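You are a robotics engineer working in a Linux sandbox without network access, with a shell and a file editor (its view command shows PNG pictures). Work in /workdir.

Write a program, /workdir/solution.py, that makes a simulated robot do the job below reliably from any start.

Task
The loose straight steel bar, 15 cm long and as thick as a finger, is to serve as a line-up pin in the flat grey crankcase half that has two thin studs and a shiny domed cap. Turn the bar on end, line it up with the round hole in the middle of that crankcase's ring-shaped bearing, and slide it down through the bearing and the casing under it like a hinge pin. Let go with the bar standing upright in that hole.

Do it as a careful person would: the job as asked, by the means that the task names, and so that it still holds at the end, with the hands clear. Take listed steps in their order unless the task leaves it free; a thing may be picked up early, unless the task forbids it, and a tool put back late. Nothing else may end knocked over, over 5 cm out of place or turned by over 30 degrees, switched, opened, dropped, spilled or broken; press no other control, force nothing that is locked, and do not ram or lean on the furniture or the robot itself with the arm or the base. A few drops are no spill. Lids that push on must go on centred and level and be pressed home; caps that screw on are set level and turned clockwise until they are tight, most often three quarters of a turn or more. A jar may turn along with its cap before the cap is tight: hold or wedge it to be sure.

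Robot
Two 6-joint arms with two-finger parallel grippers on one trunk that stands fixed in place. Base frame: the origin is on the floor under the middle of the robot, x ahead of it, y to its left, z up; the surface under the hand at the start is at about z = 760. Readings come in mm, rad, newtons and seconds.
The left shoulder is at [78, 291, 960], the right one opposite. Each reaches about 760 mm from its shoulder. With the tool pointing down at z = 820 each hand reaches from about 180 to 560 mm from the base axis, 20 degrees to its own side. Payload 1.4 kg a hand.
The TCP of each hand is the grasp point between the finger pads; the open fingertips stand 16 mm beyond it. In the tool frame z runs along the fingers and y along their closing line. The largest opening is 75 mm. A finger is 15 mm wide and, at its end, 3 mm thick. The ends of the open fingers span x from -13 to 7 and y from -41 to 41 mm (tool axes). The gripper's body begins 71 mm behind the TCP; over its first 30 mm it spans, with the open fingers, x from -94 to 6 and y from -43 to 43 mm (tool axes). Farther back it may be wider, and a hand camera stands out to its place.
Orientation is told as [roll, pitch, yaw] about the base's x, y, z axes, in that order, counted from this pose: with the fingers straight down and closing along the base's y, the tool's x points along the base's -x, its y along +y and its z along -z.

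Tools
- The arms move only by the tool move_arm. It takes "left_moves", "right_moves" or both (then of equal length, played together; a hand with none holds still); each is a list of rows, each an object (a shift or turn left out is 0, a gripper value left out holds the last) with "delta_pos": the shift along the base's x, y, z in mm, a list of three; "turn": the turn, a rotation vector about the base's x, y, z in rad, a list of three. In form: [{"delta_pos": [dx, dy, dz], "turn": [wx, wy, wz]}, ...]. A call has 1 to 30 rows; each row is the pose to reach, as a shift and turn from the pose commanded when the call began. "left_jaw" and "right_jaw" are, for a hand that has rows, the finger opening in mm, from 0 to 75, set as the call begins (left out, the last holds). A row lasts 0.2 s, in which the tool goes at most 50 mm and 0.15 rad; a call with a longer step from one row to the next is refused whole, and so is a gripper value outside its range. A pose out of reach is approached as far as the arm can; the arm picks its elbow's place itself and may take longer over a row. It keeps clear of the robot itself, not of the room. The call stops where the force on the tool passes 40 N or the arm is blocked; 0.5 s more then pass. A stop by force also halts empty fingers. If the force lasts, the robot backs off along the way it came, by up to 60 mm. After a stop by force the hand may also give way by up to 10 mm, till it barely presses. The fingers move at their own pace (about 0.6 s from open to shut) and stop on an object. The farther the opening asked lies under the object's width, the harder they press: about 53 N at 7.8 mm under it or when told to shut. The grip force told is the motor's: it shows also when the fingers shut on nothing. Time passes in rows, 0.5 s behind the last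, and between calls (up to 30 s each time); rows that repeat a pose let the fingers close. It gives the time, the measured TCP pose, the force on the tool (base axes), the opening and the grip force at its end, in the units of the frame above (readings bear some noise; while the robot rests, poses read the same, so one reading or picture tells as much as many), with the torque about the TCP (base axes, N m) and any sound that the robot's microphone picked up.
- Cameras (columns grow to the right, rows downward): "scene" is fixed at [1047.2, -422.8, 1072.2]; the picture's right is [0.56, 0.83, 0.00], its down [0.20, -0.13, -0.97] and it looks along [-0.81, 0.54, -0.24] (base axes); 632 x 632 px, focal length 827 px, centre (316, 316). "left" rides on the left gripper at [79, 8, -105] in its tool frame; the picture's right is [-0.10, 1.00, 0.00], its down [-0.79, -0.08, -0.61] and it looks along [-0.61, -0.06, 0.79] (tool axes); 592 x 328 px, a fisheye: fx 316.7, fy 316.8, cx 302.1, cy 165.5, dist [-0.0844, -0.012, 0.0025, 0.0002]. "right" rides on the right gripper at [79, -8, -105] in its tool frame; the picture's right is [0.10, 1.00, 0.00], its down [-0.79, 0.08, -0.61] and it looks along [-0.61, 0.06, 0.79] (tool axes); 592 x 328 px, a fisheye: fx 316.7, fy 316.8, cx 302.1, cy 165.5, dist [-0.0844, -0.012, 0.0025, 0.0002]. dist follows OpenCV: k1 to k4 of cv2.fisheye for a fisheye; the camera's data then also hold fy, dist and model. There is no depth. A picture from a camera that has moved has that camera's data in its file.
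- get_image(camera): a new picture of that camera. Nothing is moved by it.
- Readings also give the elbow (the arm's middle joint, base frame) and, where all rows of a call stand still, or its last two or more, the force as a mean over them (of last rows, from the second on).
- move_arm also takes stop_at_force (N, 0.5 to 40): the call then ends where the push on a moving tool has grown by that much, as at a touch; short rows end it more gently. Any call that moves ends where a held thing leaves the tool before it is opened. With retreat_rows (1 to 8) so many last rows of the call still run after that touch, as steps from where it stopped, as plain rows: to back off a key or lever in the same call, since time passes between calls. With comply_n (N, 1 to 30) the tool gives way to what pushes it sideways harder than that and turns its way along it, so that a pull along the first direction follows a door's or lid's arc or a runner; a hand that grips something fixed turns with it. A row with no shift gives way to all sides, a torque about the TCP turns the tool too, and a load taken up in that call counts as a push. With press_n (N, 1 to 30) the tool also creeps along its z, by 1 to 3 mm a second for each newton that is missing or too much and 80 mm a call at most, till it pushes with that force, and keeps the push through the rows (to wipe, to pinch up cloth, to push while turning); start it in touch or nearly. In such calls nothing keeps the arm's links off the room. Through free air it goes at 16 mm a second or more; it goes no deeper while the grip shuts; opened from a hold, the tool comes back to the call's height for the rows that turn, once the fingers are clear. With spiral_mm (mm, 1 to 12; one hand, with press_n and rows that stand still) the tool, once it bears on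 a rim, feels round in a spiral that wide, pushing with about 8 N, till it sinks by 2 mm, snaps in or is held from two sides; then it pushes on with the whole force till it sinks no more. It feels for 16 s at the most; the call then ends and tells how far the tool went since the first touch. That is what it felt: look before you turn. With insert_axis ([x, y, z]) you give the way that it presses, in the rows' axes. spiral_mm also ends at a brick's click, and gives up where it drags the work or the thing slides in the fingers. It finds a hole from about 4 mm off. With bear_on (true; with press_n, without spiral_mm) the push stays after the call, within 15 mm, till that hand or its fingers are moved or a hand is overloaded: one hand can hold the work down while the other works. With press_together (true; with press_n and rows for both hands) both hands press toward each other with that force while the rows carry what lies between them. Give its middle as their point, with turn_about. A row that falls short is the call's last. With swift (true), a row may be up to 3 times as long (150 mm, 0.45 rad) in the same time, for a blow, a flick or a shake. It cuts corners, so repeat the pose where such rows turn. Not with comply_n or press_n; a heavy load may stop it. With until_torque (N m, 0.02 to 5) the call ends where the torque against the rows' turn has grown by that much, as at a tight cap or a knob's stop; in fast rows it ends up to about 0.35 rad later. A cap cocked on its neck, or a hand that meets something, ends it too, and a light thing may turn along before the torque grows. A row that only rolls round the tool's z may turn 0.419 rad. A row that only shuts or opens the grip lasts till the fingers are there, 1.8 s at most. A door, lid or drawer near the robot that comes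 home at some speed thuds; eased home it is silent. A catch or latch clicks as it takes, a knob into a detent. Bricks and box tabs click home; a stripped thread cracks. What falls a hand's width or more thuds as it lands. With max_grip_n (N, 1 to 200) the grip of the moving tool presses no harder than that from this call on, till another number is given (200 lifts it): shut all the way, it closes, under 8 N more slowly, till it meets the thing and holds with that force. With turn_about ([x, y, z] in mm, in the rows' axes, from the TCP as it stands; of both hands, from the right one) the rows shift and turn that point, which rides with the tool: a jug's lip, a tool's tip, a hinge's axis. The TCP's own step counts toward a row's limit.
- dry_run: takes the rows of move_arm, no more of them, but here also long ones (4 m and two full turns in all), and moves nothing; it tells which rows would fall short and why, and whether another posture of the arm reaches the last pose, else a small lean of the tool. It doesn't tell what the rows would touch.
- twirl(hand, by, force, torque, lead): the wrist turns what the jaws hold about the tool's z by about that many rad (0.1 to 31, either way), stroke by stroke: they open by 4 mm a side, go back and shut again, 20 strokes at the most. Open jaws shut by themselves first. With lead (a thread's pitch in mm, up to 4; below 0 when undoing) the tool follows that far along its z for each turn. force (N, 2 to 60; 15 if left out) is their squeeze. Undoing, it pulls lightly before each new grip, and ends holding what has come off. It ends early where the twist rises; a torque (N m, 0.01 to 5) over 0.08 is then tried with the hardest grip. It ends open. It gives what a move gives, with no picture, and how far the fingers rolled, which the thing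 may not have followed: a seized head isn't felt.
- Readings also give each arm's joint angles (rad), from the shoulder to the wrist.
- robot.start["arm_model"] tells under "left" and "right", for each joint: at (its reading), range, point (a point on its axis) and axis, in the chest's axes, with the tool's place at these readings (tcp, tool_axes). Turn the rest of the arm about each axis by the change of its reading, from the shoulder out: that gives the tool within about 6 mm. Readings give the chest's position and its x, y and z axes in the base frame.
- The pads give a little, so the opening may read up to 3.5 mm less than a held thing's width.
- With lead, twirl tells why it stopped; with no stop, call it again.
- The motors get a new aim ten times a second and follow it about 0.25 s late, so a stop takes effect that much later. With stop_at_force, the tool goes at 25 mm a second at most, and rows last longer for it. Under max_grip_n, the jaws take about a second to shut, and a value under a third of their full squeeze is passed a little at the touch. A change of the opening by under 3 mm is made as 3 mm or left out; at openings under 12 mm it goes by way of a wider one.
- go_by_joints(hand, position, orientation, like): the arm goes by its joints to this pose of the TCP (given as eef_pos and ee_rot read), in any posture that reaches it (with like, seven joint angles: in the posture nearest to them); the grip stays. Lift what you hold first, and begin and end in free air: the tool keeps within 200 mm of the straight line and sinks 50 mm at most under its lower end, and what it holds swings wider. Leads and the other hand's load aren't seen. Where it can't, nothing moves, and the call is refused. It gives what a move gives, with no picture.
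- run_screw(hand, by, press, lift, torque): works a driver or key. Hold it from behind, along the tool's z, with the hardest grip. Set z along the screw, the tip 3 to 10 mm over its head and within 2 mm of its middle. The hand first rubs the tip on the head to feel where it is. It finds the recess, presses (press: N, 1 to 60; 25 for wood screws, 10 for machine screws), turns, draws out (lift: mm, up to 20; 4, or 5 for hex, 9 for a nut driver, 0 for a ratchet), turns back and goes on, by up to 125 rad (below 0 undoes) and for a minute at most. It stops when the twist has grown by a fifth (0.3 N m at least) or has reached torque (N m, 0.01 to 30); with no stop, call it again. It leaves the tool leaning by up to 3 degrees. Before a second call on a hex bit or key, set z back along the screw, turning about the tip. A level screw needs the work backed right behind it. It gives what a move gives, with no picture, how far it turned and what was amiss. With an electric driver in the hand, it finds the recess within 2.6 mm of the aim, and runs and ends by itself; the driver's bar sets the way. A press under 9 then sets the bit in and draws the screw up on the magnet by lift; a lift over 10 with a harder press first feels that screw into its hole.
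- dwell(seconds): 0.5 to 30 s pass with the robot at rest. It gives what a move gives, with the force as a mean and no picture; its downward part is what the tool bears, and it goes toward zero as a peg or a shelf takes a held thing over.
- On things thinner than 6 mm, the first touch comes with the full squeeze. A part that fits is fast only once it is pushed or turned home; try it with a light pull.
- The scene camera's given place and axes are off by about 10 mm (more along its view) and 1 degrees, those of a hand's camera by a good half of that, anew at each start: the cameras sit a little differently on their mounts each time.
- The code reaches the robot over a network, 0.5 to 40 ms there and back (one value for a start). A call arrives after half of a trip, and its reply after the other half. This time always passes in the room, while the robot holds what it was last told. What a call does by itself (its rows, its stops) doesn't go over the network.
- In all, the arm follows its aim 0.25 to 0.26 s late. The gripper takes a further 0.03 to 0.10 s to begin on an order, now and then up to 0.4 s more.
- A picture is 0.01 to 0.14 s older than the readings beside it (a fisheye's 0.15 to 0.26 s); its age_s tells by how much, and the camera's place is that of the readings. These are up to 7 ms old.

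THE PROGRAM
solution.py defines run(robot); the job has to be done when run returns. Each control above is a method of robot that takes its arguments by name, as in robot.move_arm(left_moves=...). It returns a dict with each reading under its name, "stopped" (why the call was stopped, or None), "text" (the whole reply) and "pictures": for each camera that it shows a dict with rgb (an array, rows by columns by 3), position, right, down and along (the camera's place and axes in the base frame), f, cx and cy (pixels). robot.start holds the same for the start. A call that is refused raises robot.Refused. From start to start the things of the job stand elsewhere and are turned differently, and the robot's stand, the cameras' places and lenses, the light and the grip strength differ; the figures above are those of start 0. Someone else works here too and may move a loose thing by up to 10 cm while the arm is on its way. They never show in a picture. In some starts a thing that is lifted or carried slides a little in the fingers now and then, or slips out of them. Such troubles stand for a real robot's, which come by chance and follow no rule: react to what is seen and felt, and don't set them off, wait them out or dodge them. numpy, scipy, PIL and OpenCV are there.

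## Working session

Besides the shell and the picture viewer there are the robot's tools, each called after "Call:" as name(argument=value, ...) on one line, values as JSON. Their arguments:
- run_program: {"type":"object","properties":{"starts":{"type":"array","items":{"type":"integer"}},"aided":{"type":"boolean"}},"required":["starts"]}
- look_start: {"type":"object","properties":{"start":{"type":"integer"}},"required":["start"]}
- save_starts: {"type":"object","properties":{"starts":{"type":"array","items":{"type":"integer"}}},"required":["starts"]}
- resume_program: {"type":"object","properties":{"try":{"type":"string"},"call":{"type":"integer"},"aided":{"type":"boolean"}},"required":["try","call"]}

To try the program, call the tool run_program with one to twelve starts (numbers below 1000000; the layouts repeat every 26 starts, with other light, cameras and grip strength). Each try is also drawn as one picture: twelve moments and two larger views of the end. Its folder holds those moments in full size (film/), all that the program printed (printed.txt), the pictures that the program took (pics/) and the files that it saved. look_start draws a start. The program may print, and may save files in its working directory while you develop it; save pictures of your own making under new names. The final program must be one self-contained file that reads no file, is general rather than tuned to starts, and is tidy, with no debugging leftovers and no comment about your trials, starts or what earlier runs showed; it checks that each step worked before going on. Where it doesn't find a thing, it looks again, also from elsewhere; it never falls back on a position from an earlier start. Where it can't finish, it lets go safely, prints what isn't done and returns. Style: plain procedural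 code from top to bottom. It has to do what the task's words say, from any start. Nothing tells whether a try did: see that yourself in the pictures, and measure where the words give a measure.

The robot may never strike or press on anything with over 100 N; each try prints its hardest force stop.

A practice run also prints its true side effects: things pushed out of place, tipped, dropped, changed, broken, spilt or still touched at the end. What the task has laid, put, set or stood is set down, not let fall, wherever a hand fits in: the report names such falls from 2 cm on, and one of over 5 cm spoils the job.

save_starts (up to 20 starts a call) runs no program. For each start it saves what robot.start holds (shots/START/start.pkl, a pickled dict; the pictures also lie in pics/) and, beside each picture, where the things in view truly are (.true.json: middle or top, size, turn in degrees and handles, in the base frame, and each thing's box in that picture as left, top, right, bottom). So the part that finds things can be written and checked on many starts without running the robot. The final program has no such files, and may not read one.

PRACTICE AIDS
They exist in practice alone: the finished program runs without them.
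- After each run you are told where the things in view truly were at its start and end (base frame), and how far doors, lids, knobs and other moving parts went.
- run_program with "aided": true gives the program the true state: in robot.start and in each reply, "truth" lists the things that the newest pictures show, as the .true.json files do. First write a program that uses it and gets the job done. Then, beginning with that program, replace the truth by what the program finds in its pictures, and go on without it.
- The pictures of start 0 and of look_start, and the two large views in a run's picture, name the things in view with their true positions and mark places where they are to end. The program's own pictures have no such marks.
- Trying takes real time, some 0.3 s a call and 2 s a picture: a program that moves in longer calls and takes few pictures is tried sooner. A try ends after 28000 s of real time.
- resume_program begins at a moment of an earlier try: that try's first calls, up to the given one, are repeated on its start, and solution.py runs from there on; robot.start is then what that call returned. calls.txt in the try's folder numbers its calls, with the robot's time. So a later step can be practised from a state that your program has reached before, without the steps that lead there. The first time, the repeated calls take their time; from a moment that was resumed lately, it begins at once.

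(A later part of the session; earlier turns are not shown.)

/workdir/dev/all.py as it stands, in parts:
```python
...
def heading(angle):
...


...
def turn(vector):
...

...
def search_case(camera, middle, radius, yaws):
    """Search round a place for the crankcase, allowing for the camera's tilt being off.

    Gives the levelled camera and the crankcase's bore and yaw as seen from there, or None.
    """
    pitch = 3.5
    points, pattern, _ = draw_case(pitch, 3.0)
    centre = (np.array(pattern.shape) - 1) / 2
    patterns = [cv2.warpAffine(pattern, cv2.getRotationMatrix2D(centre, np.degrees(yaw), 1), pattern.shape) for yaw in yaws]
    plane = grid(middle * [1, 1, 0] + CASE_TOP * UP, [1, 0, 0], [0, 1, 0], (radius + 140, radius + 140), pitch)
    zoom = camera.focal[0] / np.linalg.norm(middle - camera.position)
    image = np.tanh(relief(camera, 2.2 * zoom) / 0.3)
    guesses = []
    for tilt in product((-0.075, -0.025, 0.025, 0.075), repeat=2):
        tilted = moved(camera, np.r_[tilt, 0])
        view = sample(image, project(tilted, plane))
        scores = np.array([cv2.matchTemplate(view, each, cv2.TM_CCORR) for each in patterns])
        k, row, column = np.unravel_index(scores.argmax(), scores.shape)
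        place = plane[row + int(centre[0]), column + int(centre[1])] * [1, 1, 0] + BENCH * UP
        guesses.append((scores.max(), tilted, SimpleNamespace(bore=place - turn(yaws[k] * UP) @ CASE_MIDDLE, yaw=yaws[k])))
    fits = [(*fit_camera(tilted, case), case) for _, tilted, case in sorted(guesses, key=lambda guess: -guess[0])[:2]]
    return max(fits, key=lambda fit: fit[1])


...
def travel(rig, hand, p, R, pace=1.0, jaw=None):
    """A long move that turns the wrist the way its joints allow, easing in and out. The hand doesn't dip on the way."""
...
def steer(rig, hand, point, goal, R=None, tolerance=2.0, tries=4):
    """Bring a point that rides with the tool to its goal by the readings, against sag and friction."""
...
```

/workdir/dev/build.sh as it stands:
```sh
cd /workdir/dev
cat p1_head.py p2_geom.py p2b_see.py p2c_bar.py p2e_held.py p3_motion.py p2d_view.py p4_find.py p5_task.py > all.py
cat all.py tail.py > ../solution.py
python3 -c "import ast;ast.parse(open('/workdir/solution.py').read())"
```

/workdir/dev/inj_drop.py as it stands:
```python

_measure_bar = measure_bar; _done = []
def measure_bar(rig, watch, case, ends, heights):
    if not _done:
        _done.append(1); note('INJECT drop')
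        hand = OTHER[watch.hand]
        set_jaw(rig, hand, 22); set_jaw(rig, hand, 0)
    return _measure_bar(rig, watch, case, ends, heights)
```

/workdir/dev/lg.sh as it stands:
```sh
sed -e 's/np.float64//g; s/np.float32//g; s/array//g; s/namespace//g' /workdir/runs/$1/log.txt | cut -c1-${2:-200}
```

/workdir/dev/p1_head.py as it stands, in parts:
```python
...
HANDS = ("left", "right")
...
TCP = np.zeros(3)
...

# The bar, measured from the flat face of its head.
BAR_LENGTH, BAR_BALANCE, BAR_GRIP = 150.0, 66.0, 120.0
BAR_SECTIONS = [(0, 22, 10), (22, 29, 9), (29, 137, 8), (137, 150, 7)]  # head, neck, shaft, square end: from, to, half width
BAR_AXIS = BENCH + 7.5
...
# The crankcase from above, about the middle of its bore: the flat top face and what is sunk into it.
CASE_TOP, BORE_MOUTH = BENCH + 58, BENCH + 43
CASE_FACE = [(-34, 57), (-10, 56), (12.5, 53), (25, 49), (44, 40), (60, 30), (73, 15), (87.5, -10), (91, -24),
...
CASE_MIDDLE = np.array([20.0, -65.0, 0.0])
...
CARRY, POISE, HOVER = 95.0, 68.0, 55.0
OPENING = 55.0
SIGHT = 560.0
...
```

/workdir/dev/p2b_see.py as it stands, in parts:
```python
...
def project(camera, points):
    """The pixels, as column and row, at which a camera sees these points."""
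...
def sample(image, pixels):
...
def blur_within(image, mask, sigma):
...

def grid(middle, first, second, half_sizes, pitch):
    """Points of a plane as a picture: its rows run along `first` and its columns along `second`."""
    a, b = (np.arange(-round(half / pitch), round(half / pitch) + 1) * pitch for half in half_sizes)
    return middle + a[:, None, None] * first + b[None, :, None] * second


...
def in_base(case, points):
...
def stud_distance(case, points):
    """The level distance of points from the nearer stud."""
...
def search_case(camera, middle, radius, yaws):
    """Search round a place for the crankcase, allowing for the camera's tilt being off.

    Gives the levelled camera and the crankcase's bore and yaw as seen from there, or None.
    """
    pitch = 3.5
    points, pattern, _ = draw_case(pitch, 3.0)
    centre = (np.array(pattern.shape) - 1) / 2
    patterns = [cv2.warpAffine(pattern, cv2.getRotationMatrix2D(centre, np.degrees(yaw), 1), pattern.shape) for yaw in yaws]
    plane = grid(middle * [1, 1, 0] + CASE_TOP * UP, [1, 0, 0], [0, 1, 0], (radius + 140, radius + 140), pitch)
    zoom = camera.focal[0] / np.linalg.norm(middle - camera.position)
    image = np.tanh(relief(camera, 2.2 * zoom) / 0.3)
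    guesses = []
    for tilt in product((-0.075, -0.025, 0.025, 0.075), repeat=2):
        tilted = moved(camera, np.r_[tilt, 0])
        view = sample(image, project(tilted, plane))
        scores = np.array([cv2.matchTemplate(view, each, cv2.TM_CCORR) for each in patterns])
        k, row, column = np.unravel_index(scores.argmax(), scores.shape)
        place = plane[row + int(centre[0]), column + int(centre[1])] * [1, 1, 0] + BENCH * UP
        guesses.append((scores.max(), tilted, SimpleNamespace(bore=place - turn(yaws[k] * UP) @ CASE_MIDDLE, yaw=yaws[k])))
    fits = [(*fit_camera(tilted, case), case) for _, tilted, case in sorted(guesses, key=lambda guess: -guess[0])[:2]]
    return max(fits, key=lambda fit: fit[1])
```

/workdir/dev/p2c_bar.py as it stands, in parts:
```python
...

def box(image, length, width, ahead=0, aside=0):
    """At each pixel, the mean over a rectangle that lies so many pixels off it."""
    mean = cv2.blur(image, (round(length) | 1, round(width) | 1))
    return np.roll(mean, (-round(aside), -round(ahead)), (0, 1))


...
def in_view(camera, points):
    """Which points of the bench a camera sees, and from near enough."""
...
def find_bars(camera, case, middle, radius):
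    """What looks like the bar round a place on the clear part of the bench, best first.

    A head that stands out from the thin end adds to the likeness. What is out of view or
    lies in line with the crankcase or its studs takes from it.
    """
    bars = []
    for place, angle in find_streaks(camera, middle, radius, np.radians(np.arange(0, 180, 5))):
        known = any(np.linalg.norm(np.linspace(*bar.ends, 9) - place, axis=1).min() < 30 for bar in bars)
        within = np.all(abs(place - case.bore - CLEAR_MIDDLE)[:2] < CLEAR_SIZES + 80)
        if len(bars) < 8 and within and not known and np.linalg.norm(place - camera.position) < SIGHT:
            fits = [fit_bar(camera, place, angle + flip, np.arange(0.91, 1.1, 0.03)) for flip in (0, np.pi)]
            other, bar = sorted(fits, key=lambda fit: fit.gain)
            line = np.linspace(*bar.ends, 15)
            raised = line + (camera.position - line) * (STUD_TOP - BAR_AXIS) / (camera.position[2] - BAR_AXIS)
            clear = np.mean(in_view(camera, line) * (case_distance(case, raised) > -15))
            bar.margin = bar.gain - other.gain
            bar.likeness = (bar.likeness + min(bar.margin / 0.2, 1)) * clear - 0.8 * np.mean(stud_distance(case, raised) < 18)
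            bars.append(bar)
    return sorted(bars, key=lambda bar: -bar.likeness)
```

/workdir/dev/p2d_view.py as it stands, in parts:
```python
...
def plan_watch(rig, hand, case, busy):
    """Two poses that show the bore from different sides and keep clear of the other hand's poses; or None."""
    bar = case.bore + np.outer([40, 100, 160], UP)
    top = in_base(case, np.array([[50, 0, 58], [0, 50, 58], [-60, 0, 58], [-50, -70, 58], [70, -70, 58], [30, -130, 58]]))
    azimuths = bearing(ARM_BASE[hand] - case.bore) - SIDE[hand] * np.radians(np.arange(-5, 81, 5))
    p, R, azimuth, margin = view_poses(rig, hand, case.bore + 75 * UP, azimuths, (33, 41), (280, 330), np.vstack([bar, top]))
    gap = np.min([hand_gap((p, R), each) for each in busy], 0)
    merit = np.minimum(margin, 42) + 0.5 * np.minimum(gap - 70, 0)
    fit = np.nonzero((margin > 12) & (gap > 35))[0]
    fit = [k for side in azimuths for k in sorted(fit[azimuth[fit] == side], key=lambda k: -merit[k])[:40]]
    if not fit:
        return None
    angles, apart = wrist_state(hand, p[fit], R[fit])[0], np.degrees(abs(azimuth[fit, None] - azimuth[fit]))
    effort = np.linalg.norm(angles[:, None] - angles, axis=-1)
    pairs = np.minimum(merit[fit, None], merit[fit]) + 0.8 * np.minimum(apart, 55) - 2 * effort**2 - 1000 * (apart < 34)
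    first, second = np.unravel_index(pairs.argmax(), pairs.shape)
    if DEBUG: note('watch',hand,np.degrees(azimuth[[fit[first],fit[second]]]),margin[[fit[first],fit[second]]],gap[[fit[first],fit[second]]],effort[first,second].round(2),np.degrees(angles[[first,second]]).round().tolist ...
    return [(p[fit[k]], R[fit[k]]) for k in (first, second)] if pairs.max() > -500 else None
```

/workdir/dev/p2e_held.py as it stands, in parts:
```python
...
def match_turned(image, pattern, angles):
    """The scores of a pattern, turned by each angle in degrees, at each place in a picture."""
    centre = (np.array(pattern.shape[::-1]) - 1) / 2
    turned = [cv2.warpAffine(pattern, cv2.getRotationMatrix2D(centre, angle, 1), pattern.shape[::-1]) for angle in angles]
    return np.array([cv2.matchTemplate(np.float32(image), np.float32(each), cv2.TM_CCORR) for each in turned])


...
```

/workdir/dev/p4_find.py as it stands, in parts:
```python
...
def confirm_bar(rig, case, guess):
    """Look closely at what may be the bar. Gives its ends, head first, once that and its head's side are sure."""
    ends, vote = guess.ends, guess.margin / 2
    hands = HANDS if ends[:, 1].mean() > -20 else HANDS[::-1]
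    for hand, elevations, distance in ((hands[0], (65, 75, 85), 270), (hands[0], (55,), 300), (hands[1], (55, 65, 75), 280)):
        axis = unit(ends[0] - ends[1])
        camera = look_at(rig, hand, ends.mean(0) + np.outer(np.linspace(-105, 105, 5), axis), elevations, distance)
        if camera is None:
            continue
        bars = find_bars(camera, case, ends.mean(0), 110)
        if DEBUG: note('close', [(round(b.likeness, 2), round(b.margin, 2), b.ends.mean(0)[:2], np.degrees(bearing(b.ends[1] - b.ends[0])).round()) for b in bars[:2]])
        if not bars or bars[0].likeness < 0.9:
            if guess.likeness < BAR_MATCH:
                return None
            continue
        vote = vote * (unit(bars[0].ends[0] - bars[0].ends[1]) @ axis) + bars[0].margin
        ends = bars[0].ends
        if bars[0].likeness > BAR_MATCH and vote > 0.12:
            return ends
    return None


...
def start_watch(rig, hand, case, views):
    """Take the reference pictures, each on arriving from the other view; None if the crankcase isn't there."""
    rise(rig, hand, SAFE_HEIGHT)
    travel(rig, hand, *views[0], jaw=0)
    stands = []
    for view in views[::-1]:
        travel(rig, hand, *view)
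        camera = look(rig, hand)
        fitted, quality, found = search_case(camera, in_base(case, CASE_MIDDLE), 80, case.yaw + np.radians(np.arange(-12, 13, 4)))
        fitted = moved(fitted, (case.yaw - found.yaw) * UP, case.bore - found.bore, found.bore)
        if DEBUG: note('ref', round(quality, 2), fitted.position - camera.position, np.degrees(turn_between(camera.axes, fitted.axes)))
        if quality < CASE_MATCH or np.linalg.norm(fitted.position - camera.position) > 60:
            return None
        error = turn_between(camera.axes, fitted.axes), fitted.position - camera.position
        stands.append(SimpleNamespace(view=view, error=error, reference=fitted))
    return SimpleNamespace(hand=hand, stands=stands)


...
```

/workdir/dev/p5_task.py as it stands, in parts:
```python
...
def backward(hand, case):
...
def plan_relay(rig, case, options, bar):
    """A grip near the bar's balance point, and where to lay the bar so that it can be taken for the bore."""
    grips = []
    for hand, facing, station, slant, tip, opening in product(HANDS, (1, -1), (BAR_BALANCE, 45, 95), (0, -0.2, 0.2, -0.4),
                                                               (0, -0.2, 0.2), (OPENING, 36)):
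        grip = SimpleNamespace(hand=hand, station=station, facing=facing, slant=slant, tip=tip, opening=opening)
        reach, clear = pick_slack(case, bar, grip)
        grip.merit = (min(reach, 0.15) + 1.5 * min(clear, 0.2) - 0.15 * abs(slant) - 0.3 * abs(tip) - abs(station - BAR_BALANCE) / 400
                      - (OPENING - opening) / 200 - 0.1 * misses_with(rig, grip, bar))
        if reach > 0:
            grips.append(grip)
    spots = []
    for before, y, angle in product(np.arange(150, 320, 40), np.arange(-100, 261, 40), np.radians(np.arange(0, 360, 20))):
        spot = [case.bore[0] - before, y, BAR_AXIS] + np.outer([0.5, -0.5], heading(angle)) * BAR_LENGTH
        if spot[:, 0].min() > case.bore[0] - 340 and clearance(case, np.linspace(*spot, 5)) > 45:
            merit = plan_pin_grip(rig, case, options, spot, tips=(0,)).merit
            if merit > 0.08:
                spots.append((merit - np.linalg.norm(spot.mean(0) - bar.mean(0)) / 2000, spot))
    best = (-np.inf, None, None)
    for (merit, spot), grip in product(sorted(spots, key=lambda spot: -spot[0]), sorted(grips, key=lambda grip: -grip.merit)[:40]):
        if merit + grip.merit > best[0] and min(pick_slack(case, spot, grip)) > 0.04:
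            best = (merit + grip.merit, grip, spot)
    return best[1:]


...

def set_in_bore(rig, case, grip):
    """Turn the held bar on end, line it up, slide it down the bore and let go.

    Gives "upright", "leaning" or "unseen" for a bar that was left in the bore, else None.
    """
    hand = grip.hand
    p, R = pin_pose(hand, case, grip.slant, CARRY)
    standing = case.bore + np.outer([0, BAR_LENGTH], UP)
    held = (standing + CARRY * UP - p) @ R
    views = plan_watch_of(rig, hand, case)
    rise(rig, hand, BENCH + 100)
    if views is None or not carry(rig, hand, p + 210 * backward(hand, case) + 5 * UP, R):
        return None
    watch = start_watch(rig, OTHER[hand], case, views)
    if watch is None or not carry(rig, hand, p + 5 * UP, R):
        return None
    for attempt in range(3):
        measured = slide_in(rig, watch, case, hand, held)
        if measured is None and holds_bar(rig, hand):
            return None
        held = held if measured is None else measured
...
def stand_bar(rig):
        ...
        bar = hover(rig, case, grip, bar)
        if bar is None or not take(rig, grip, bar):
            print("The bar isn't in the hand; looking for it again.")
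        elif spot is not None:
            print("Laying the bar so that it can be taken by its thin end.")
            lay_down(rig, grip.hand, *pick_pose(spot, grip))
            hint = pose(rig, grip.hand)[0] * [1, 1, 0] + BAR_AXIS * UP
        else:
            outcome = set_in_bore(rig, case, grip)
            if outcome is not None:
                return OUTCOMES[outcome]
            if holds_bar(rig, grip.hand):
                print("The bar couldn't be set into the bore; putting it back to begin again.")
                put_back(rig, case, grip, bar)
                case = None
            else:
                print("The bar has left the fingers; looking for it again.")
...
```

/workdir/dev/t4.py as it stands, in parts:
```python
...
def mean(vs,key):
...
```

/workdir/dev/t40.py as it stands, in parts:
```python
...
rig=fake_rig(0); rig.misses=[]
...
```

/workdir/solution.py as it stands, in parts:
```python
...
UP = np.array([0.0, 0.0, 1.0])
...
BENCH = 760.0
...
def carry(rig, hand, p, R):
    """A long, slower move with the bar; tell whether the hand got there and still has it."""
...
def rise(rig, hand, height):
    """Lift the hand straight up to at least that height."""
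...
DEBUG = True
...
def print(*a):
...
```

```bash
cd /workdir/dev; python3 - <<'E'
def rep(f,a,b):
    s=open(f).read(); assert s.count(a)==1,(f,a,s.count(a)); open(f,'w').write(s.replace(a,b))
rep('p5_task.py','''    """A grip near the bar's balance point, and where to lay the bar so that it can be taken for the bore."""
''','''    """A grip near the bar's balance point, and a spot well in from the edge from which it can be taken for the bore."""
''')
rep('p5_task.py','''                spots.append((merit - np.linalg.norm(spot.mean(0) - bar.mean(0)) / 2000, spot))
''','''                spots.append((merit - np.linalg.norm(spot.mean(0) - bar.mean(0)) / 2000 - max(before - 230, 0) / 700, spot))
''')
rep('p5_task.py','''def set_in_bore(rig, case, grip):''','''def raise_inward(rig, case, hand, bar):
    """Raise the bar high enough to turn it on end, bringing it in from the bench's edge but not over the studs."""
    p, R = rig.aim[hand]
    inward = np.clip(case.bore[0] - 190 - bar[:, 0].max(), 0, 120)
    return carry(rig, hand, np.array([p[0] + inward, p[1], BENCH + 100]), R)


def set_in_bore(rig, case, grip, bar):''')
rep('p5_task.py','''    rise(rig, hand, BENCH + 100)
    if views is None or not carry(rig, hand, p + 210 * backward(hand, case) + 5 * UP, R):
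''','''    if not (views and raise_inward(rig, case, hand, bar) and carry(rig, hand, p + 210 * backward(hand, case) + 5 * UP, R)):
''')
rep('p5_task.py','outcome = set_in_bore(rig, case, grip)','outcome = set_in_bore(rig, case, grip, bar)')
E
python3 t40.py | grep "\-3[0-9][0-9]\.\|-2[6-9][0-9]\." | grep "\->"; sh build.sh; cat inj_drop.py >> ../solution.py
```

```text
   [-326.7  310.9] -32 left -0.60 left f-1 m0.45 -> [-230.  267.] 60 pin 0.25
   [-270.1  166.4] 10 left -0.26 left f-1 m0.45 -> [-230.  147.] 40 pin 0.25
   [-282.1  334.3] 21 right -0.47 left f-1 m0.45 -> [-230.  267.] 60 pin 0.25
   [-262.8   65.6] 162 right -0.36 left f1 m0.45 -> [-230.   67.] 40 pin 0.25
   [-308.9  242.8] -26 left -0.68 left f-1 m0.45 -> [-230.  227.] 60 pin 0.25
   [-324.3  276.1] 6 right -0.30 left f-1 m0.45 -> [-230.  267.] 60 pin 0.22
   [-316.8  321.3] 24 right -0.40 left f-1 m0.45 -> [-230.  267.] 60 pin 0.22
   [-272.3  226.9] -161 right -1.73 left f1 m0.42 -> [-270.   87.] 100 pin 0.24
   [-168.1  217.4] 104 right -0.30 left f1 m0.39 -> [-270.   87.] 100 pin 0.24
   [-247.4  312.7] -135 right -2.74 left f1 m0.42 -> [-270.   87.] 100 pin 0.24
   [-138.2  146.7] -161 right -2.38 left f1 m0.33 -> [-270.   87.] 100 pin 0.24
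```

Call:
run_program(starts=[54,58,63,71,73], aided=true)

```text
start 54: the program ran to its end; ended at 344 s after 172 calls; force stops 0; side effects: none; picture: runs/018_start54/film.png
truly, at the start (base frame, mm): extension bar middle [461.0, 104.0, 769.0], turned -37.0 degrees; stator seat on the outer side of the flywheel side top [607.0, -107.0, 777.0], turned -90.0 degrees; domed hub cap middle [602.0, -212.0, 798.0], turned -90.0 degrees; gear cluster middle [630.0, 150.0, 805.0], turned -90.0 degrees; flywheel side crankcase middle [580.0, -150.0, 789.0], turned -90.0 degrees; steel strap middle [677.0, -219.0, 819.0], turned -45.0 degrees
truly, at the end (base frame, mm): extension bar middle [608.0, -94.0, 835.0], turned 37.0 degrees; stator seat on the outer side of the flywheel side top [604.0, -98.0, 777.0], turned -90.0 degrees; spark plug middle [350.0, 650.0, 810.0], turned -70.0 degrees; cylinder head middle [350.0, 650.0, 782.0], turned -70.0 degrees; domed hub cap middle [599.0, -203.0, 798.0], turned -90.0 degrees; gear cluster middle [630.0, 150.0, 805.0], turned -90.0 degrees; steel strap middle [673.0, -210.0, 819.0], turned -46.0 degrees; flywheel side crankcase middle [577.0, -141.0, 789.0], turned -90.0 degrees
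truly, parts that move: roller lever turns from 0 (shut) to 18 (open) degrees: 0.1 at the start, 0.1 to 0.1 on the way, 0.1 at the end; selector wheel turns from -36 (shut) to 36 (open) degrees: 0 at the start, 0 to 0 on the way, 0 at the end
The bar isn't in the hand; looking for it again.
Laying the bar so that it can be taken by its thin end.
Let go: 14.0 mm off the bore's middle, leaning 30.1 degrees.
Over the bore: 5.5 mm off its middle, leaning 10.9 degrees.
! 147 296.8  ['left hand out of reach, approached as far as the arm can: row 1 (row 1: the arm is stretched; short by 5.0 mm and 0.0 rad)']
Over the bore: 8.7 mm off its middle, leaning 3.0 degrees.
Over the bore: 9.9 mm off its middle, leaning 2.9 degrees.
! 156 313.0  ['left hand out of reach, approached as far as the arm can: row 1 (row 1: the arm is stretched; short by 3.0 mm and 0.017 rad)']
Over the bore: 2.2 mm off its middle, leaning 1.0 degrees.
Let go: 3.5 mm off the bore's middle, leaning 0.7 degrees.
Done: the bar stands upright in the bore.
cpu 50 t 343.8 pics 45

start 58: the program ran to its end; ended at 342 s after 162 calls; force stops 0; side effects: none; picture: runs/018_start58/film.png
truly, at the start (base frame, mm): extension bar middle [434.0, 237.0, 769.0], turned 147.0 degrees; stator seat on the outer side of the flywheel side top [707.0, -7.0, 777.0], turned -90.0 degrees
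truly, at the end (base frame, mm): extension bar middle [763.0, -25.0, 826.0], turned -21.0 degrees; stator seat on the outer side of the flywheel side top [707.0, -7.0, 777.0], turned -90.0 degrees
truly, parts that move: selector wheel turns from -36 (shut) to 36 (open) degrees: 0 at the start, 0 to 0 on the way, 0 at the end; roller lever turns from 0 (shut) to 18 (open) degrees: 0.1 at the start, 0.1 to 0.1 on the way, 0.1 at the end; lever roller turns from 0 (shut) to 360 (open) degrees: 0.1 at the start, 0.1 to 0.1 on the way, 0.1 at the end
Laying the bar so that it can be taken by its thin end.
The bar has left the fingers; looking for it again.
Not done: the bar wasn't found on the bench.
cpu 60 t 341.6 pics 49

start 63: the program ran to its end; ended at 249 s after 131 calls; force stops 0; side effects: none; picture: runs/018_start63/film.png
truly, at the start (base frame, mm): extension bar middle [405.0, 46.0, 769.0], turned -156.0 degrees; stator seat on the outer side of the flywheel side top [707.0, -107.0, 777.0], turned -90.0 degrees; domed hub cap middle [702.0, -212.0, 798.0], turned -90.0 degrees
truly, at the end (base frame, mm): extension bar middle [695.0, -109.0, 835.0], turned -179.0 degrees; stator seat on the outer side of the flywheel side top [694.0, -109.0, 777.0], turned -87.0 degrees
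truly, parts that move: roller lever turns from 0 (shut) to 18 (open) degrees: 0.1 at the start, 0.1 to 0.1 on the way, 0.1 at the end; selector wheel turns from -36 (shut) to 36 (open) degrees: 0 at the start, 0 to 0 on the way, 0 at the end; lever roller turns from 0 (shut) to 360 (open) degrees: 0.1 at the start, 0.1 to 0.1 on the way, 0.1 at the end
The bar isn't in the hand; looking for it again.
Laying the bar so that it can be taken by its thin end.
Let go: 13.2 mm off the bore's middle, leaning 29.0 degrees.
Over the bore: 11.9 mm off its middle, leaning 7.8 degrees.
Over the bore: 6.0 mm off its middle, leaning 4.1 degrees.
Over the bore: 2.5 mm off its middle, leaning 0.1 degrees.
Let go: 2.3 mm off the bore's middle, leaning 1.9 degrees.
Done: the bar stands upright in the bore.
cpu 22 t 249.0 pics 25

start 71: the program ran to its end; ended at 371 s after 191 calls; force stops 0; side effects: none; picture: runs/018_start71/film.png
truly, at the start (base frame, mm): extension bar middle [305.0, 31.0, 769.0], turned 13.0 degrees; stator seat on the outer side of the flywheel side top [607.0, -107.0, 777.0], turned -90.0 degrees; domed hub cap middle [602.0, -212.0, 798.0], turned -90.0 degrees; flywheel side crankcase middle [580.0, -150.0, 789.0], turned -90.0 degrees; gear cluster middle [630.0, 150.0, 805.0], turned -90.0 degrees; steel strap middle [677.0, -219.0, 819.0], turned -45.0 degrees
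truly, at the end (base frame, mm): extension bar middle [617.0, -107.0, 835.0], turned 47.0 degrees; domed hub cap middle [605.0, -214.0, 798.0], turned -91.0 degrees; gear cluster middle [630.0, 150.0, 805.0], turned -90.0 degrees; steel strap middle [679.0, -222.0, 819.0], turned -46.0 degrees; flywheel side crankcase middle [584.0, -152.0, 789.0], turned -91.0 degrees
truly, parts that move: selector wheel turns from -36 (shut) to 36 (open) degrees: 0 at the start, 0 to 0 on the way, 0 at the end; roller lever turns from 0 (shut) to 18 (open) degrees: 0.1 at the start, 0.1 to 0.1 on the way, 0.1 at the end
! 23 40.3 stopped in row 4 (left hand): the held thing left the tool;  
The bar has left the fingers; looking for it again.
The bar isn't in the hand; looking for it again.
! 59 103.4 stopped in row 6 (left hand): the held thing left the tool;  
The bar isn't in the hand; looking for it again.
Let go: 22.9 mm off the bore's middle, leaning 36.2 degrees.
The bar has slid too far in the fingers.
The bar couldn't be set into the bore; putting it back to begin again.
Over the bore: 7.8 mm off its middle, leaning 4.0 degrees.
Over the bore: 2.8 mm off its middle, leaning 2.2 degrees.
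Let go: 3.2 mm off the bore's middle, leaning 0.0 degrees.
Done: the bar stands upright in the bore.
cpu 36 t 370.8 pics 38

start 73: the program ran to its end; ended at 175 s after 97 calls; force stops 0; side effects: none; picture: runs/018_start73/film.png
truly, at the start (base frame, mm): extension bar middle [516.0, 152.0, 769.0], turned -168.0 degrees; stator seat on the outer side of the flywheel side top [657.0, -57.0, 777.0], turned -90.0 degrees; gear cluster middle [680.0, 200.0, 805.0], turned -90.0 degrees
truly, at the end (base frame, mm): extension bar middle [659.0, -104.0, 838.0], turned -89.0 degrees; stator seat on the outer side of the flywheel side top [658.0, -57.0, 777.0], turned -90.0 degrees; spark plug middle [400.0, 700.0, 810.0], turned -70.0 degrees; cylinder head middle [400.0, 700.0, 782.0], turned -70.0 degrees; domed hub cap middle [653.0, -162.0, 798.0], turned -90.0 degrees; gear cluster middle [680.0, 200.0, 805.0], turned -90.0 degrees
truly, parts that move: roller lever turns from 0 (shut) to 18 (open) degrees: 0.1 at the start, 0.1 to 0.1 on the way, 0.1 at the end; selector wheel turns from -36 (shut) to 36 (open) degrees: 0 at the start, 0 to 0 on the way, 0 at the end; lever roller turns from 0 (shut) to 360 (open) degrees: 0.1 at the start, 0.1 to 0.1 on the way, 0.1 at the end
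Laying the bar so that it can be taken by its thin end.
Let go: 34.4 mm off the bore's middle, leaning 34.0 degrees.
Not done: the bar was left at the bore, but it doesn't stand upright in it.
cpu 13 t 174.6 pics 15
```

```bash
cd /workdir/dev; sh lg.sh 018_start63 150 | sed -n '/INJECT/,$p' | grep -v "^tri\|^fit" | head -60
```

```text
INJECT drop
  | 76 148.9 r 5 d[0.0, 0.0, 0.0] 0.0 p[695.7, -101.4, 982.2] F[-0.7, -0.2, -0.3] w22.4 0.1  
  | 77 150.6 r 5 d[0.0, 0.0, 0.0] 0.0 p[696.0, -101.4, 982.7] F[-1.2, -0.3, -0.2] w0.0 39.1  
  # shot 14 left ['measure_bar', 'measure_bar', 'line_up'] [([729.0, -106.0, 830.0], 1.0, 63, [759.0, 901.0])]
  | 79 155.8 l 23 d[158.7, -43.2, 80.0] 72.7 p[717.5, 9.7, 990.9] F[-10.1, 2.4, 0.0] w0.0 42.0  
  # shot 15 left ['measure_bar', 'measure_bar', 'line_up'] [([729.0, -106.0, 830.0], 1.0, 63, [759.0, 901.0])]
  | 81 159.1 r 5 d[0.0, 0.0, 0.0] 0.0 p[697.1, -101.4, 984.5] F[0.3, -0.8, 0.5] w55.4 0.1  
  | 82 161.2 r 7 d[-76.3, -24.0, 35.0] 0.0 p[622.6, -124.4, 1011.7] F[0.3, 0.1, -0.4] w55.4 0.1  
  | 83 165.4 r 18 d[-331.4, -226.6, -68.8] 75.0 p[293.0, -349.3, 951.8] F[0.9, 0.5, 1.6] w55.4 0.1  
  # shot 16 left ['measure_bar', 'measure_bar', 'set_in_bore'] [([729.0, -106.0, 830.0], 1.0, 63, [759.0, 901.0])]
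  | 85 170.6 l 23 d[-158.7, 43.2, -80.0] 72.7 p[561.4, 53.5, 900.9] F[3.5, -1.7, -0.4] w0.0 42.5  
  # shot 17 left ['measure_bar', 'measure_bar', 'set_in_bore'] [([729.0, -106.0, 830.0], 1.0, 63, [759.0, 901.0])]
final [[-11.25  -6.9    6.64] [ 60.27   6.02 137.86]]
>> Let go: 13.2 mm off the bore's middle, leaning 29.0 degrees.
  | 87 176.1 r 18 d[378.9, 230.0, -44.1] 75.0 p[668.1, -122.3, 910.6] F[-4.9, -2.1, 1.1] w55.4 0.1  
  | 88 177.6 r 5 d[53.2, 18.8, -34.7] 0.0 p[722.3, -102.9, 878.6] F[-7.3, -1.8, 0.7] w55.4 0.1  
  | 89 178.5 r 2 d[-0.9, -0.6, -2.8] 0.0 p[722.1, -103.0, 876.7] F[-5.5, -2.3, 1.5] w55.4 0.1  
  | 90 179.6 r 3 d[32.6, 10.0, -0.9] 0.0 p[754.6, -93.6, 875.6] F[-10.0, -3.2, 1.1] w55.4 0.0  
  | 91 184.2 r 5 d[0.0, 0.0, 0.0] 0.0 p[755.2, -92.3, 876.7] F[2.2, 1.0, 1.6] w9.9 6.5  
  | 92 185.3 r 3 d[-25.4, -2.7, 3.8] 0.0 p[736.9, -95.7, 884.2] F[8.5, 2.6, -0.8] w9.9 6.5  
  | 93 186.2 r 2 d[-7.0, 0.7, -3.8] 0.0 p[732.2, -96.4, 885.7] F[12.4, 3.3, -2.1] w9.9 7.1  
  | 94 187.3 r 3 d[-27.1, -0.6, -0.6] 0.0 p[706.8, -98.3, 887.2] F[6.4, 0.5, 0.2] w9.6 6.9  
  | 95 188.2 r 2 d[-1.7, 1.3, -2.1] 0.0 p[706.1, -98.1, 887.2] F[7.4, 0.8, 1.1] w9.6 6.7  
  | 96 189.7 r 5 d[0.0, 0.0, 0.0] 0.0 p[706.0, -98.7, 887.2] F[5.6, 1.2, 1.2] w9.2 54.1  
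  | 97 191.4 r 6 d[-0.9, 1.7, 82.9] 0.0 p[693.5, -99.0, 931.6] F[-1.2, -1.0, -3.5] w9.2 55.8  
  | 98 192.7 r 4 d[11.4, 1.9, 38.7] 0.0 p[700.4, -94.2, 976.9] F[-7.0, -2.2, -2.4] w9.2 54.9  
  # shot 18 left ['measure_bar', 'measure_bar', 'line_up'] [([690.0, -102.0, 925.0], 9.0, 86, [850.0, 1001.0])]
  | 100 198.0 l 23 d[158.7, -43.2, 80.0] 72.7 p[717.0, 8.5, 990.6] F[-0.5, 0.7, 1.1] w0.0 42.5  
  # shot 19 left ['measure_bar', 'measure_bar', 'line_up'] [([690.0, -102.0, 925.0], 9.0, 86, [850.0, 1001.0])]
>> Over the bore: 11.9 mm off its middle, leaning 7.8 degrees.
  | 102 200.4 r 3 d[-4.4, -10.0, -26.6] 7.7 p[696.0, -98.4, 935.9] F[7.8, 3.9, -2.2] w9.2 55.4  
  | 103 201.3 r 2 d[0.0, -5.9, 14.7] 1.8 p[696.3, -105.0, 953.8] F[5.6, 1.8, -1.2] w9.2 54.7  
  | 104 202.3 r 2 d[-0.7, 0.2, -3.1] 0.0 p[695.9, -105.2, 952.1] F[5.7, 2.3, -1.9] w9.2 54.7  
  # shot 20 left ['measure_bar', 'measure_bar', 'line_up'] [([690.0, -107.0, 897.0], -143.0, 93, [821.0, 973.0])]
  | 106 207.5 l 23 d[-158.7, 43.2, -80.0] 72.7 p[560.4, 52.9, 899.1] F[4.0, -1.0, -0.2] w0.0 42.6  
  # shot 21 left ['measure_bar', 'measure_bar', 'line_up'] [([690.0, -107.0, 897.0], -143.0, 93, [821.0, 973.0])]
>> Over the bore: 6.0 mm off its middle, leaning 4.1 degrees.
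  | 108 209.9 r 2 d[3.7, 2.0, -2.3] 4.1 p[697.8, -105.2, 958.4] F[-3.9, -1.6, -1.9] w9.2 55.2  
  | 109 210.8 r 2 d[1.8, 2.1, -8.8] 1.6 p[699.3, -103.8, 954.6] F[-6.1, -2.4, -0.7] w9.2 54.8  
  | 110 211.7 r 2 d[-0.6, 0.7, -5.2] 0.0 p[699.1, -103.1, 949.5] F[-4.5, -1.8, 0.3] w9.2 54.5  
  # shot 22 left ['measure_bar', 'measure_bar', 'line_up'] [([693.0, -111.0, 896.0], 141.0, 92, [821.0, 972.0])]
  | 112 217.0 l 23 d[158.7, -43.2, 80.0] 72.7 p[716.5, 8.8, 992.3] F[-8.6, 2.0, 1.1] w0.0 42.3  
  # shot 23 left ['measure_bar', 'measure_bar', 'line_up'] [([693.0, -111.0, 896.0], 141.0, 92, [821.0, 972.0])]
>> Over the bore: 2.5 mm off its middle, leaning 0.1 degrees.
  | 114 219.3 r 2 d[-0.8, 2.1, 5.0] 0.1 p[698.2, -101.6, 949.2] F[-4.3, -2.0, -1.4] w9.2 54.4  
  | 115 220.2 r 2 d[0.1, 0.5, 5.3] 0.3 p[698.6, -101.3, 951.1] F[-3.6, -2.7, -1.4] w9.2 55.1  
  | 116 221.1 r 2 d[0.6, 1.0, 3.5] 0.0 p[699.7, -100.2, 955.6] F[-4.2, -1.5, -1.8] w9.2 55.1  
  | 117 222.0 r 2 d[-0.4, -0.1, -14.0] 0.0 p[700.3, -99.5, 954.4] F[-1.6, -1.4, 1.2] w9.2 54.3  
  | 118 222.9 r 2 d[-1.9, -0.8, -14.0] 0.0 p[698.6, -100.5, 940.0] F[4.8, 1.0, 0.4] w9.2 54.7  
  | 119 223.9 r 2 d[-0.9, -0.2, -14.0] 0.0 p[697.0, -100.3, 925.0] F[1.2, -0.3, 1.1] w9.2 55.7  
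  | 120 224.8 r 2 d[0.3, -0.3, -14.0] 0.0 p[698.1, -100.1, 911.5] F[0.9, 0.0, 0.7] w9.2 55.5  
  | 121 225.7 r 2 d[-0.5, -0.5, -14.0] 0.0 p[696.9, -100.7, 896.8] F[0.7, -0.4, 1.1] w9.2 55.1  
  | 122 226.4 r 1 d[0.2, -0.1, -4.0] 0.0 p[697.1, -100.6, 893.0] F[1.7, 1.6, 0.0] w9.2 55.4  
  | 123 227.1 r 1 d[0.2, -0.1, -4.0] 0.0 p[697.2, -100.3, 888.4] F[0.0, -0.1, 0.6] w9.2 55.0  
  | 124 227.8 r 1 d[0.2, -0.3, -4.0] 0.0 p[698.3, -99.9, 888.0] F[1.1, 0.1, 2.3] w9.2 55.1  
rest 1.681360310803143 0.8807622030994248
  | 125 229.7 r 5 d[0.0, 0.0, 0.0] 0.0 p[700.8, -99.7, 893.1] F[-0.5, -0.1, 2.0] w54.5 0.1  
  | 126 231.7 r 7 d[-76.3, -24.0, 35.0] 0.0 p[624.4, -123.6, 913.9] F[5.0, 1.4, -2.1] w54.5 0.1  
  | 127 236.0 r 19 d[-333.8, -226.9, 28.2] 80.8 p[288.2, -349.8, 949.0] F[-0.9, 1.7, -1.1] w54.5 0.1  
  # shot 24 left ['measure_bar', 'measure_bar', 'set_in_bore'] [([695.0, -109.0, 835.0], -179.0, 92, [759.0, 910.0])]
```

```bash
cd /workdir/dev; python3 - <<'E'
def rep(f,a,b):
    s=open(f).read(); assert s.count(a)==1,(f,a,s.count(a)); open(f,'w').write(s.replace(a,b))
rep('p5_task.py',"The bar isn't in the hand; looking for it again.","The bar couldn't be picked up there; looking for it again.")
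rep('p2b_see.py',"Gives the levelled camera and the crankcase's bore and yaw as seen from there, or None.","Gives the levelled camera, how well the crankcase fits, and its bore and yaw as seen from there.")
E
cat > final.sh <<'E'
cd /workdir/dev
sh build.sh
grep -v "^ *if DEBUG:" all.py > ../solution.py
python3 - <<'P'
import ast,re
s=open('/workdir/solution.py').read(); t=ast.parse(s)
names=[n.name for n in t.body if isinstance(n,ast.FunctionDef)]+[x.id for n in t.body if isinstance(n,ast.Assign) for x in ast.walk(n.targets[0]) if isinstance(x,ast.Name)]
print('unused',[n for n in names if len(re.findall(r'\b'+n+r'\b',s))<2])
print('leftover',re.findall(r'DEBUG|note\(|dump\(|P\.get|truth|open\(',s))
print('long',[(i+1,len(l)) for i,l in enumerate(s.split('\n')) if len(l)>120], len(s.split('\n')),'lines')
P
E
sh final.sh; python3 -m pyflakes ../solution.py
```

```text
unused ['BORE_MOUTH']
leftover []
long [(35, 125), (222, 126), (258, 126), (310, 124), (321, 123), (345, 122), (396, 129), (401, 144), (421, 126), (459, 122), (644, 123), (669, 122), (671, 125), (731, 125), (787, 129), (798, 130), (855, 136), (862, 126), (893, 122), (897, 134), (902, 122), (907, 124), (909, 131), (925, 130), (1062, 123)] 1156 lines
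python3.13: No module named pyflakes
```

```bash
cd /workdir/dev; awk 'length>120 && !/if DEBUG/ {print FILENAME":"FNR": "$0}' p1_head.py p2_geom.py p2b_see.py p2c_bar.py p2e_held.py p3_motion.py p2d_view.py p4_find.py p5_task.py
```

```text
p1_head.py:35: BAR_SECTIONS = [(0, 22, 10), (22, 29, 9), (29, 137, 8), (137, 150, 7)]  # head, neck, shaft, square end: from, to, half width
p2b_see.py:55:     finger = np.array([[7, 0, 16], [7, 3, 16], [7, 33, -60], [7, 33, -75], [-50, 0, -62], [-13, 0, 16]]) + [0, opening / 2, 0]
p2b_see.py:91:     return (blur_within(camera.shade, camera.free, detail) - blur_within(camera.shade, camera.free, 6 * detail)) * camera.free
p2b_see.py:143:     patterns = [cv2.warpAffine(pattern, cv2.getRotationMatrix2D(centre, np.degrees(yaw), 1), pattern.shape) for yaw in yaws]
p2b_see.py:154:         guesses.append((scores.max(), tilted, SimpleNamespace(bore=place - turn(yaws[k] * UP) @ CASE_MIDDLE, yaw=yaws[k])))
p2c_bar.py:22:         turned = cv2.warpAffine(layers, cv2.getRotationMatrix2D((centre, centre), np.degrees(angle), 1), layers.shape[:2])
p2c_bar.py:73:     return SimpleNamespace(ends=middle + np.outer([0.5, -0.5], heading(angle)) * BAR_LENGTH, gain=gains.max(), likeness=likeness)
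p2c_bar.py:78:     return sample(camera.free, project(camera, points)).reshape(points.shape[:-1]) * (np.linalg.norm(points - camera.position, axis=-1) < SIGHT)
p2c_bar.py:98:             bar.likeness = (bar.likeness + min(bar.margin / 0.2, 1)) * clear - 0.8 * np.mean(stud_distance(case, raised) < 18)
p2e_held.py:36:     turned = [cv2.warpAffine(pattern, cv2.getRotationMatrix2D(centre, angle, 1), pattern.shape[::-1]) for angle in angles]
p2d_view.py:14:     aims = Rotation.from_euler("ZXY", list(product(range(0, 360, 12), range(-21, 15, 7), range(-32, 33, 8))), degrees=True)
p2d_view.py:40:     top = in_base(case, np.array([[50, 0, 58], [0, 50, 58], [-60, 0, 58], [-50, -70, 58], [70, -70, 58], [30, -130, 58]]))
p2d_view.py:42:     p, R, azimuth, margin = view_poses(rig, hand, case.bore + 75 * UP, azimuths, (33, 41), (280, 330), np.vstack([bar, top]))
p4_find.py:50:     for hand, elevations, distance in ((hands[0], (65, 75, 85), 270), (hands[0], (55,), 300), (hands[1], (55, 65, 75), 280)):
p4_find.py:109:     return fit.ends if in_view(camera, beyond).max() > 0.9 and in_view(camera, np.linspace(*fit.ends, 15)).mean() > 0.4 else None
p4_find.py:120:         fitted, quality, found = search_case(camera, in_base(case, CASE_MIDDLE), 80, case.yaw + np.radians(np.arange(-12, 13, 4)))
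p5_task.py:38:     outline = [[x, side * (grip.opening / 2 + y), z] for side in (-1, 0, 1) for x, y, z in ((0, 3, 16), (-25, 18, -25), (-94, 15, -71))]
p5_task.py:45:     return sum((grip.hand, grip.facing, grip.station) == (old.hand, old.facing, old.station) and np.abs(bar - ends).max() < 35
p5_task.py:76:     for hand, facing, station, slant, tip, opening in product(HANDS, (1, -1), (BAR_BALANCE, 45, 95), (0, -0.2, 0.2, -0.4),
p5_task.py:80:         grip.merit = (min(reach, 0.15) + 1.5 * min(clear, 0.2) - 0.15 * abs(slant) - 0.3 * abs(tip) - abs(station - BAR_BALANCE) / 400
p5_task.py:85:     for before, y, angle in product(np.arange(150, 320, 40), np.arange(-100, 261, 40), np.radians(np.arange(0, 360, 20))):
p5_task.py:90:                 spots.append((merit - np.linalg.norm(spot.mean(0) - bar.mean(0)) / 2000 - max(before - 230, 0) / 700, spot))
p5_task.py:92:     for (merit, spot), grip in product(sorted(spots, key=lambda spot: -spot[0]), sorted(grips, key=lambda grip: -grip.merit)[:40]):
p5_task.py:108:         if not (arrived and travel(rig, hand, p + HOVER * UP, R) and steer(rig, hand, TCP, p + HOVER * UP, tolerance=4, tries=1)):
p5_task.py:246:     if not (views and raise_inward(rig, case, hand, bar) and carry(rig, hand, p + 210 * backward(hand, case) + 5 * UP, R)):
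```

```bash
cd /workdir/dev; python3 - <<'E'
def rep(f,a,b):
    s=open(f).read(); assert s.count(a)==1,(f,a,s.count(a)); open(f,'w').write(s.replace(a,b))
rep('p1_head.py','''BAR_SECTIONS = [(0, 22, 10), (22, 29, 9), (29, 137, 8), (137, 150, 7)]  # head, neck, shaft, square end: from, to, half width
''','''# Its head, neck, shaft and square end: from, to and half width.
BAR_SECTIONS = [(0, 22, 10), (22, 29, 9), (29, 137, 8), (137, 150, 7)]
''')
rep('p1_head.py','CASE_TOP, BORE_MOUTH = BENCH + 58, BENCH + 43','CASE_TOP = BENCH + 58')
rep('p2b_see.py','''[-50, 0, -62], [-13, 0, 16]]) + [0, opening / 2, 0]
''','''[-50, 0, -62], [-13, 0, 16]])
    finger = finger + [0, opening / 2, 0]
''')
rep('p2b_see.py','''    return (blur_within(camera.shade, camera.free, detail) - blur_within(camera.shade, camera.free, 6 * detail)) * camera.free
''','''    fine, coarse = (blur_within(camera.shade, camera.free, sigma) for sigma in (detail, 6 * detail))
    return (fine - coarse) * camera.free
''')
rep('p2b_see.py','''def grid(middle''','''def rotated(image, degrees):
    size = np.array(image.shape[1::-1])
    return cv2.warpAffine(image, cv2.getRotationMatrix2D((size - 1) / 2, degrees, 1), size)


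def grid(middle''')
rep('p2b_see.py','''    centre = (np.array(pattern.shape) - 1) / 2
    patterns = [cv2.warpAffine(pattern, cv2.getRotationMatrix2D(centre, np.degrees(yaw), 1), pattern.shape) for yaw in yaws]
''','''    centre = len(pattern) // 2
    patterns = [rotated(pattern, np.degrees(yaw)) for yaw in yaws]
''')
rep('p2b_see.py','''plane[row + int(centre[0]), column + int(centre[1])]''','''plane[row + centre, column + centre]''')
rep('p2b_see.py','''        guesses.append((scores.max(), tilted, SimpleNamespace(bore=place - turn(yaws[k] * UP) @ CASE_MIDDLE, yaw=yaws[k])))
''','''        case = SimpleNamespace(bore=place - turn(yaws[k] * UP) @ CASE_MIDDLE, yaw=yaws[k])
        guesses.append((scores.max(), tilted, case))
''')
rep('p2c_bar.py','''cv2.warpAffine(layers, cv2.getRotationMatrix2D((centre, centre), np.degrees(angle), 1), layers.shape[:2])''','''rotated(layers, np.degrees(angle))''')
rep('p2c_bar.py','''    return SimpleNamespace(ends=middle + np.outer([0.5, -0.5], heading(angle)) * BAR_LENGTH, gain=gains.max(), likeness=likeness)
''','''    return SimpleNamespace(ends=lying_bar(middle, angle), gain=gains.max(), likeness=likeness)
''')
rep('p2c_bar.py','''def box(image''','''def lying_bar(middle, angle):
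    """The ends of a level bar whose head points toward `angle`, head first."""
    return middle + np.outer([0.5, -0.5], heading(angle)) * BAR_LENGTH


def box(image''')
rep('p2c_bar.py','''    return sample(camera.free, project(camera, points)).reshape(points.shape[:-1]) * (np.linalg.norm(points - camera.position, axis=-1) < SIGHT)
''','''    near = np.linalg.norm(points - camera.position, axis=-1) < SIGHT
    return sample(camera.free, project(camera, points)).reshape(near.shape) * near
''')
rep('p2c_bar.py','''            bar.margin = bar.gain - other.gain
            bar.likeness = (bar.likeness + min(bar.margin / 0.2, 1)) * clear - 0.8 * np.mean(stud_distance(case, raised) < 18)
''','''            on_stud = np.mean(stud_distance(case, raised) < 18)
            bar.margin = bar.gain - other.gain
            bar.likeness = (bar.likeness + min(bar.margin / 0.2, 1)) * clear - 0.8 * on_stud
''')
rep('p2e_held.py','''    centre = (np.array(pattern.shape[::-1]) - 1) / 2
    turned = [cv2.warpAffine(pattern, cv2.getRotationMatrix2D(centre, angle, 1), pattern.shape[::-1]) for angle in angles]
    return np.array([cv2.matchTemplate(np.float32(image), np.float32(each), cv2.TM_CCORR) for each in turned])
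''','''    image, pattern = np.float32(image), np.float32(pattern)
    return np.array([cv2.matchTemplate(image, rotated(pattern, angle), cv2.TM_CCORR) for angle in angles])
''')
rep('p2d_view.py','''    aims = Rotation.from_euler("ZXY", list(product(range(0, 360, 12), range(-21, 15, 7), range(-32, 33, 8))), degrees=True)
    R = np.stack([right, np.cross(sight, right), sight], -1)[:, None] @ (aims.as_matrix() @ lens.axes.T)
''','''    aims = np.radians(list(product(range(0, 360, 12), range(-21, 15, 7), range(-32, 33, 8))))
    facing = np.stack([right, np.cross(sight, right), sight], -1)
    R = facing[:, None] @ (Rotation.from_euler("ZXY", aims).as_matrix() @ lens.axes.T)
''')
rep('p2d_view.py','''    bar = case.bore + np.outer([40, 100, 160], UP)
    top = in_base(case, np.array([[50, 0, 58], [0, 50, 58], [-60, 0, 58], [-50, -70, 58], [70, -70, 58], [30, -130, 58]]))
''','''    top = [[50, 0, 58], [0, 50, 58], [-60, 0, 58], [-50, -70, 58], [70, -70, 58], [30, -130, 58]]
    points = in_base(case, np.vstack([np.outer([40, 100, 160], UP), top]))
''')
rep('p2d_view.py','(280, 330), np.vstack([bar, top]))','(280, 330), points)')
rep('p4_find.py','''    hands = HANDS if ends[:, 1].mean() > -20 else HANDS[::-1]
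    for hand, elevations, distance in ((hands[0], (65, 75, 85), 270), (hands[0], (55,), 300), (hands[1], (55, 65, 75), 280)):
''','''    near, far = HANDS if ends[:, 1].mean() > -20 else HANDS[::-1]
    for hand, elevations, distance in ((near, (65, 75, 85), 270), (near, (55,), 300), (far, (55, 65, 75), 280)):
''')
rep('p4_find.py','''    return fit.ends if in_view(camera, beyond).max() > 0.9 and in_view(camera, np.linspace(*fit.ends, 15)).mean() > 0.4 else None
''','''    seen = in_view(camera, beyond).max() > 0.9 and in_view(camera, np.linspace(*fit.ends, 15)).mean() > 0.4
    return fit.ends if seen else None
''')
rep('p4_find.py','''    stands = []
''','''    stands, yaws = [], case.yaw + np.radians(np.arange(-12, 13, 4))
''')
rep('p4_find.py','80, case.yaw + np.radians(np.arange(-12, 13, 4)))','80, yaws)')
rep('p5_task.py','''    outline = [[x, side * (grip.opening / 2 + y), z] for side in (-1, 0, 1) for x, y, z in ((0, 3, 16), (-25, 18, -25), (-94, 15, -71))]
''','''    outline = [[x, side * (grip.opening / 2 + y), z] for side in (-1, 0, 1) for x, y, z in FINGER_OUTLINE]
''')
rep('p1_head.py','''
# The bar, measured''','''# The tip, knuckle and root of a finger, with y counted from its pad.
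FINGER_OUTLINE = [(0, 3, 16), (-25, 18, -25), (-94, 15, -71)]

# The bar, measured''')
rep('p5_task.py','''    return sum((grip.hand, grip.facing, grip.station) == (old.hand, old.facing, old.station) and np.abs(bar - ends).max() < 35
               for old, ends in rig.misses)
''','''    return sum((grip.hand, grip.facing, grip.station) == (old.hand, old.facing, old.station)
               for old, ends in rig.misses if np.abs(bar - ends).max() < 35)
''')
rep('p5_task.py','''    for hand, facing, station, slant, tip, opening in product(HANDS, (1, -1), (BAR_BALANCE, 45, 95), (0, -0.2, 0.2, -0.4),
                                                               (0, -0.2, 0.2), (OPENING, 36)):
''','''    choices = product(HANDS, (1, -1), (BAR_BALANCE, 45, 95), (0, -0.2, 0.2, -0.4), (0, -0.2, 0.2), (OPENING, 36))
    for hand, facing, station, slant, tip, opening in choices:
''')
rep('p5_task.py','''0.3 * abs(tip) - abs(station - BAR_BALANCE) / 400
                      - (OPENING''','''0.3 * abs(tip)
                      - abs(station - BAR_BALANCE) / 400 - (OPENING''')
rep('p5_task.py','''    for before, y, angle in product(np.arange(150, 320, 40), np.arange(-100, 261, 40), np.radians(np.arange(0, 360, 20))):
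        spot = [case.bore[0] - before, y, BAR_AXIS] + np.outer([0.5, -0.5], heading(angle)) * BAR_LENGTH
''','''    for before, y, angle in product(range(150, 320, 40), range(-100, 261, 40), np.radians(range(0, 360, 20))):
        spot = lying_bar([case.bore[0] - before, y, BAR_AXIS], angle)
''')
rep('p5_task.py','''                spots.append((merit - np.linalg.norm(spot.mean(0) - bar.mean(0)) / 2000 - max(before - 230, 0) / 700, spot))
    best = (-np.inf, None, None)
    for (merit, spot), grip in product(sorted(spots, key=lambda spot: -spot[0]), sorted(grips, key=lambda grip: -grip.merit)[:40]):
''','''                way = np.linalg.norm(spot.mean(0) - bar.mean(0))
                spots.append((merit - way / 2000 - max(before - 230, 0) / 700, spot))
    spots.sort(key=lambda spot: -spot[0])
    grips.sort(key=lambda grip: -grip.merit)
    best = (-np.inf, None, None)
    for (merit, spot), grip in product(spots, grips[:40]):
''')
rep('p5_task.py','''        if not (arrived and travel(rig, hand, p + HOVER * UP, R) and steer(rig, hand, TCP, p + HOVER * UP, tolerance=4, tries=1)):
''','''        over = p + HOVER * UP
        if not (arrived and travel(rig, hand, over, R) and steer(rig, hand, TCP, over, tolerance=4, tries=1)):
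''')
rep('p5_task.py','''    if not (views and raise_inward(rig, case, hand, bar) and carry(rig, hand, p + 210 * backward(hand, case) + 5 * UP, R)):
''','''    short_of_case = p + 210 * backward(hand, case) + 5 * UP
    if not (views and raise_inward(rig, case, hand, bar) and carry(rig, hand, short_of_case, R)):
''')
E
sh final.sh; python3 t38.py "q=1"; python3 t40.py | tail -4; python3 t35.py 2>&1 | tail -5
```

```text
unused []
leftover []
long [(917, 121)] 1180 lines
facing 1 120 mean [-0.9 -0.3] std [7.  7.6] bad 0
facing -1 38 mean [-1.2  0.6] std [10.6  4.1] bad 3
none 7
   [-168.1  217.4] 104 right -0.30 left f1 m0.39 -> [-270.   87.] 100 pin 0.24
   [-247.4  312.7] -135 right -2.74 left f1 m0.42 -> [-270.   87.] 100 pin 0.24
   [-138.2  146.7] -161 right -2.38 left f1 m0.33 -> [-270.   87.] 100 pin 0.24
   [-211.2  323.9] 52 right -1.09 left f-1 m0.42 -> [-230.  167.] -20 pin 0.17
held n 71 rms 0.59 max 1.6 | final n 20 mean [-0.15 -0.28] rms 1.27 max 3.2 | mid [-0.3  -1.82 -0.18] [1.22 1.78 1.62] [3.41 5.07 6.98]
```

```bash
cd /workdir/dev; sed -n 917p ../solution.py; python3 - <<'E'
def rep(f,a,b):
    s=open(f).read(); assert s.count(a)==1,(f,a,s.count(a)); open(f,'w').write(s.replace(a,b))
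rep('p5_task.py','''    """A grip near the bar's balance point, and a spot well in from the edge from which it can be taken for the bore."""
''','''    """A grip near the bar's balance point, and a spot well in from the edge where it can be taken for the bore."""
''')
E
sh final.sh; cp ../solution.py final_a.py
```

```text
                      - abs(station - BAR_BALANCE) / 400 - (OPENING - opening) / 200 - 0.1 * misses_with(rig, grip, bar))
unused []
leftover []
long [(917, 121)] 1180 lines
```

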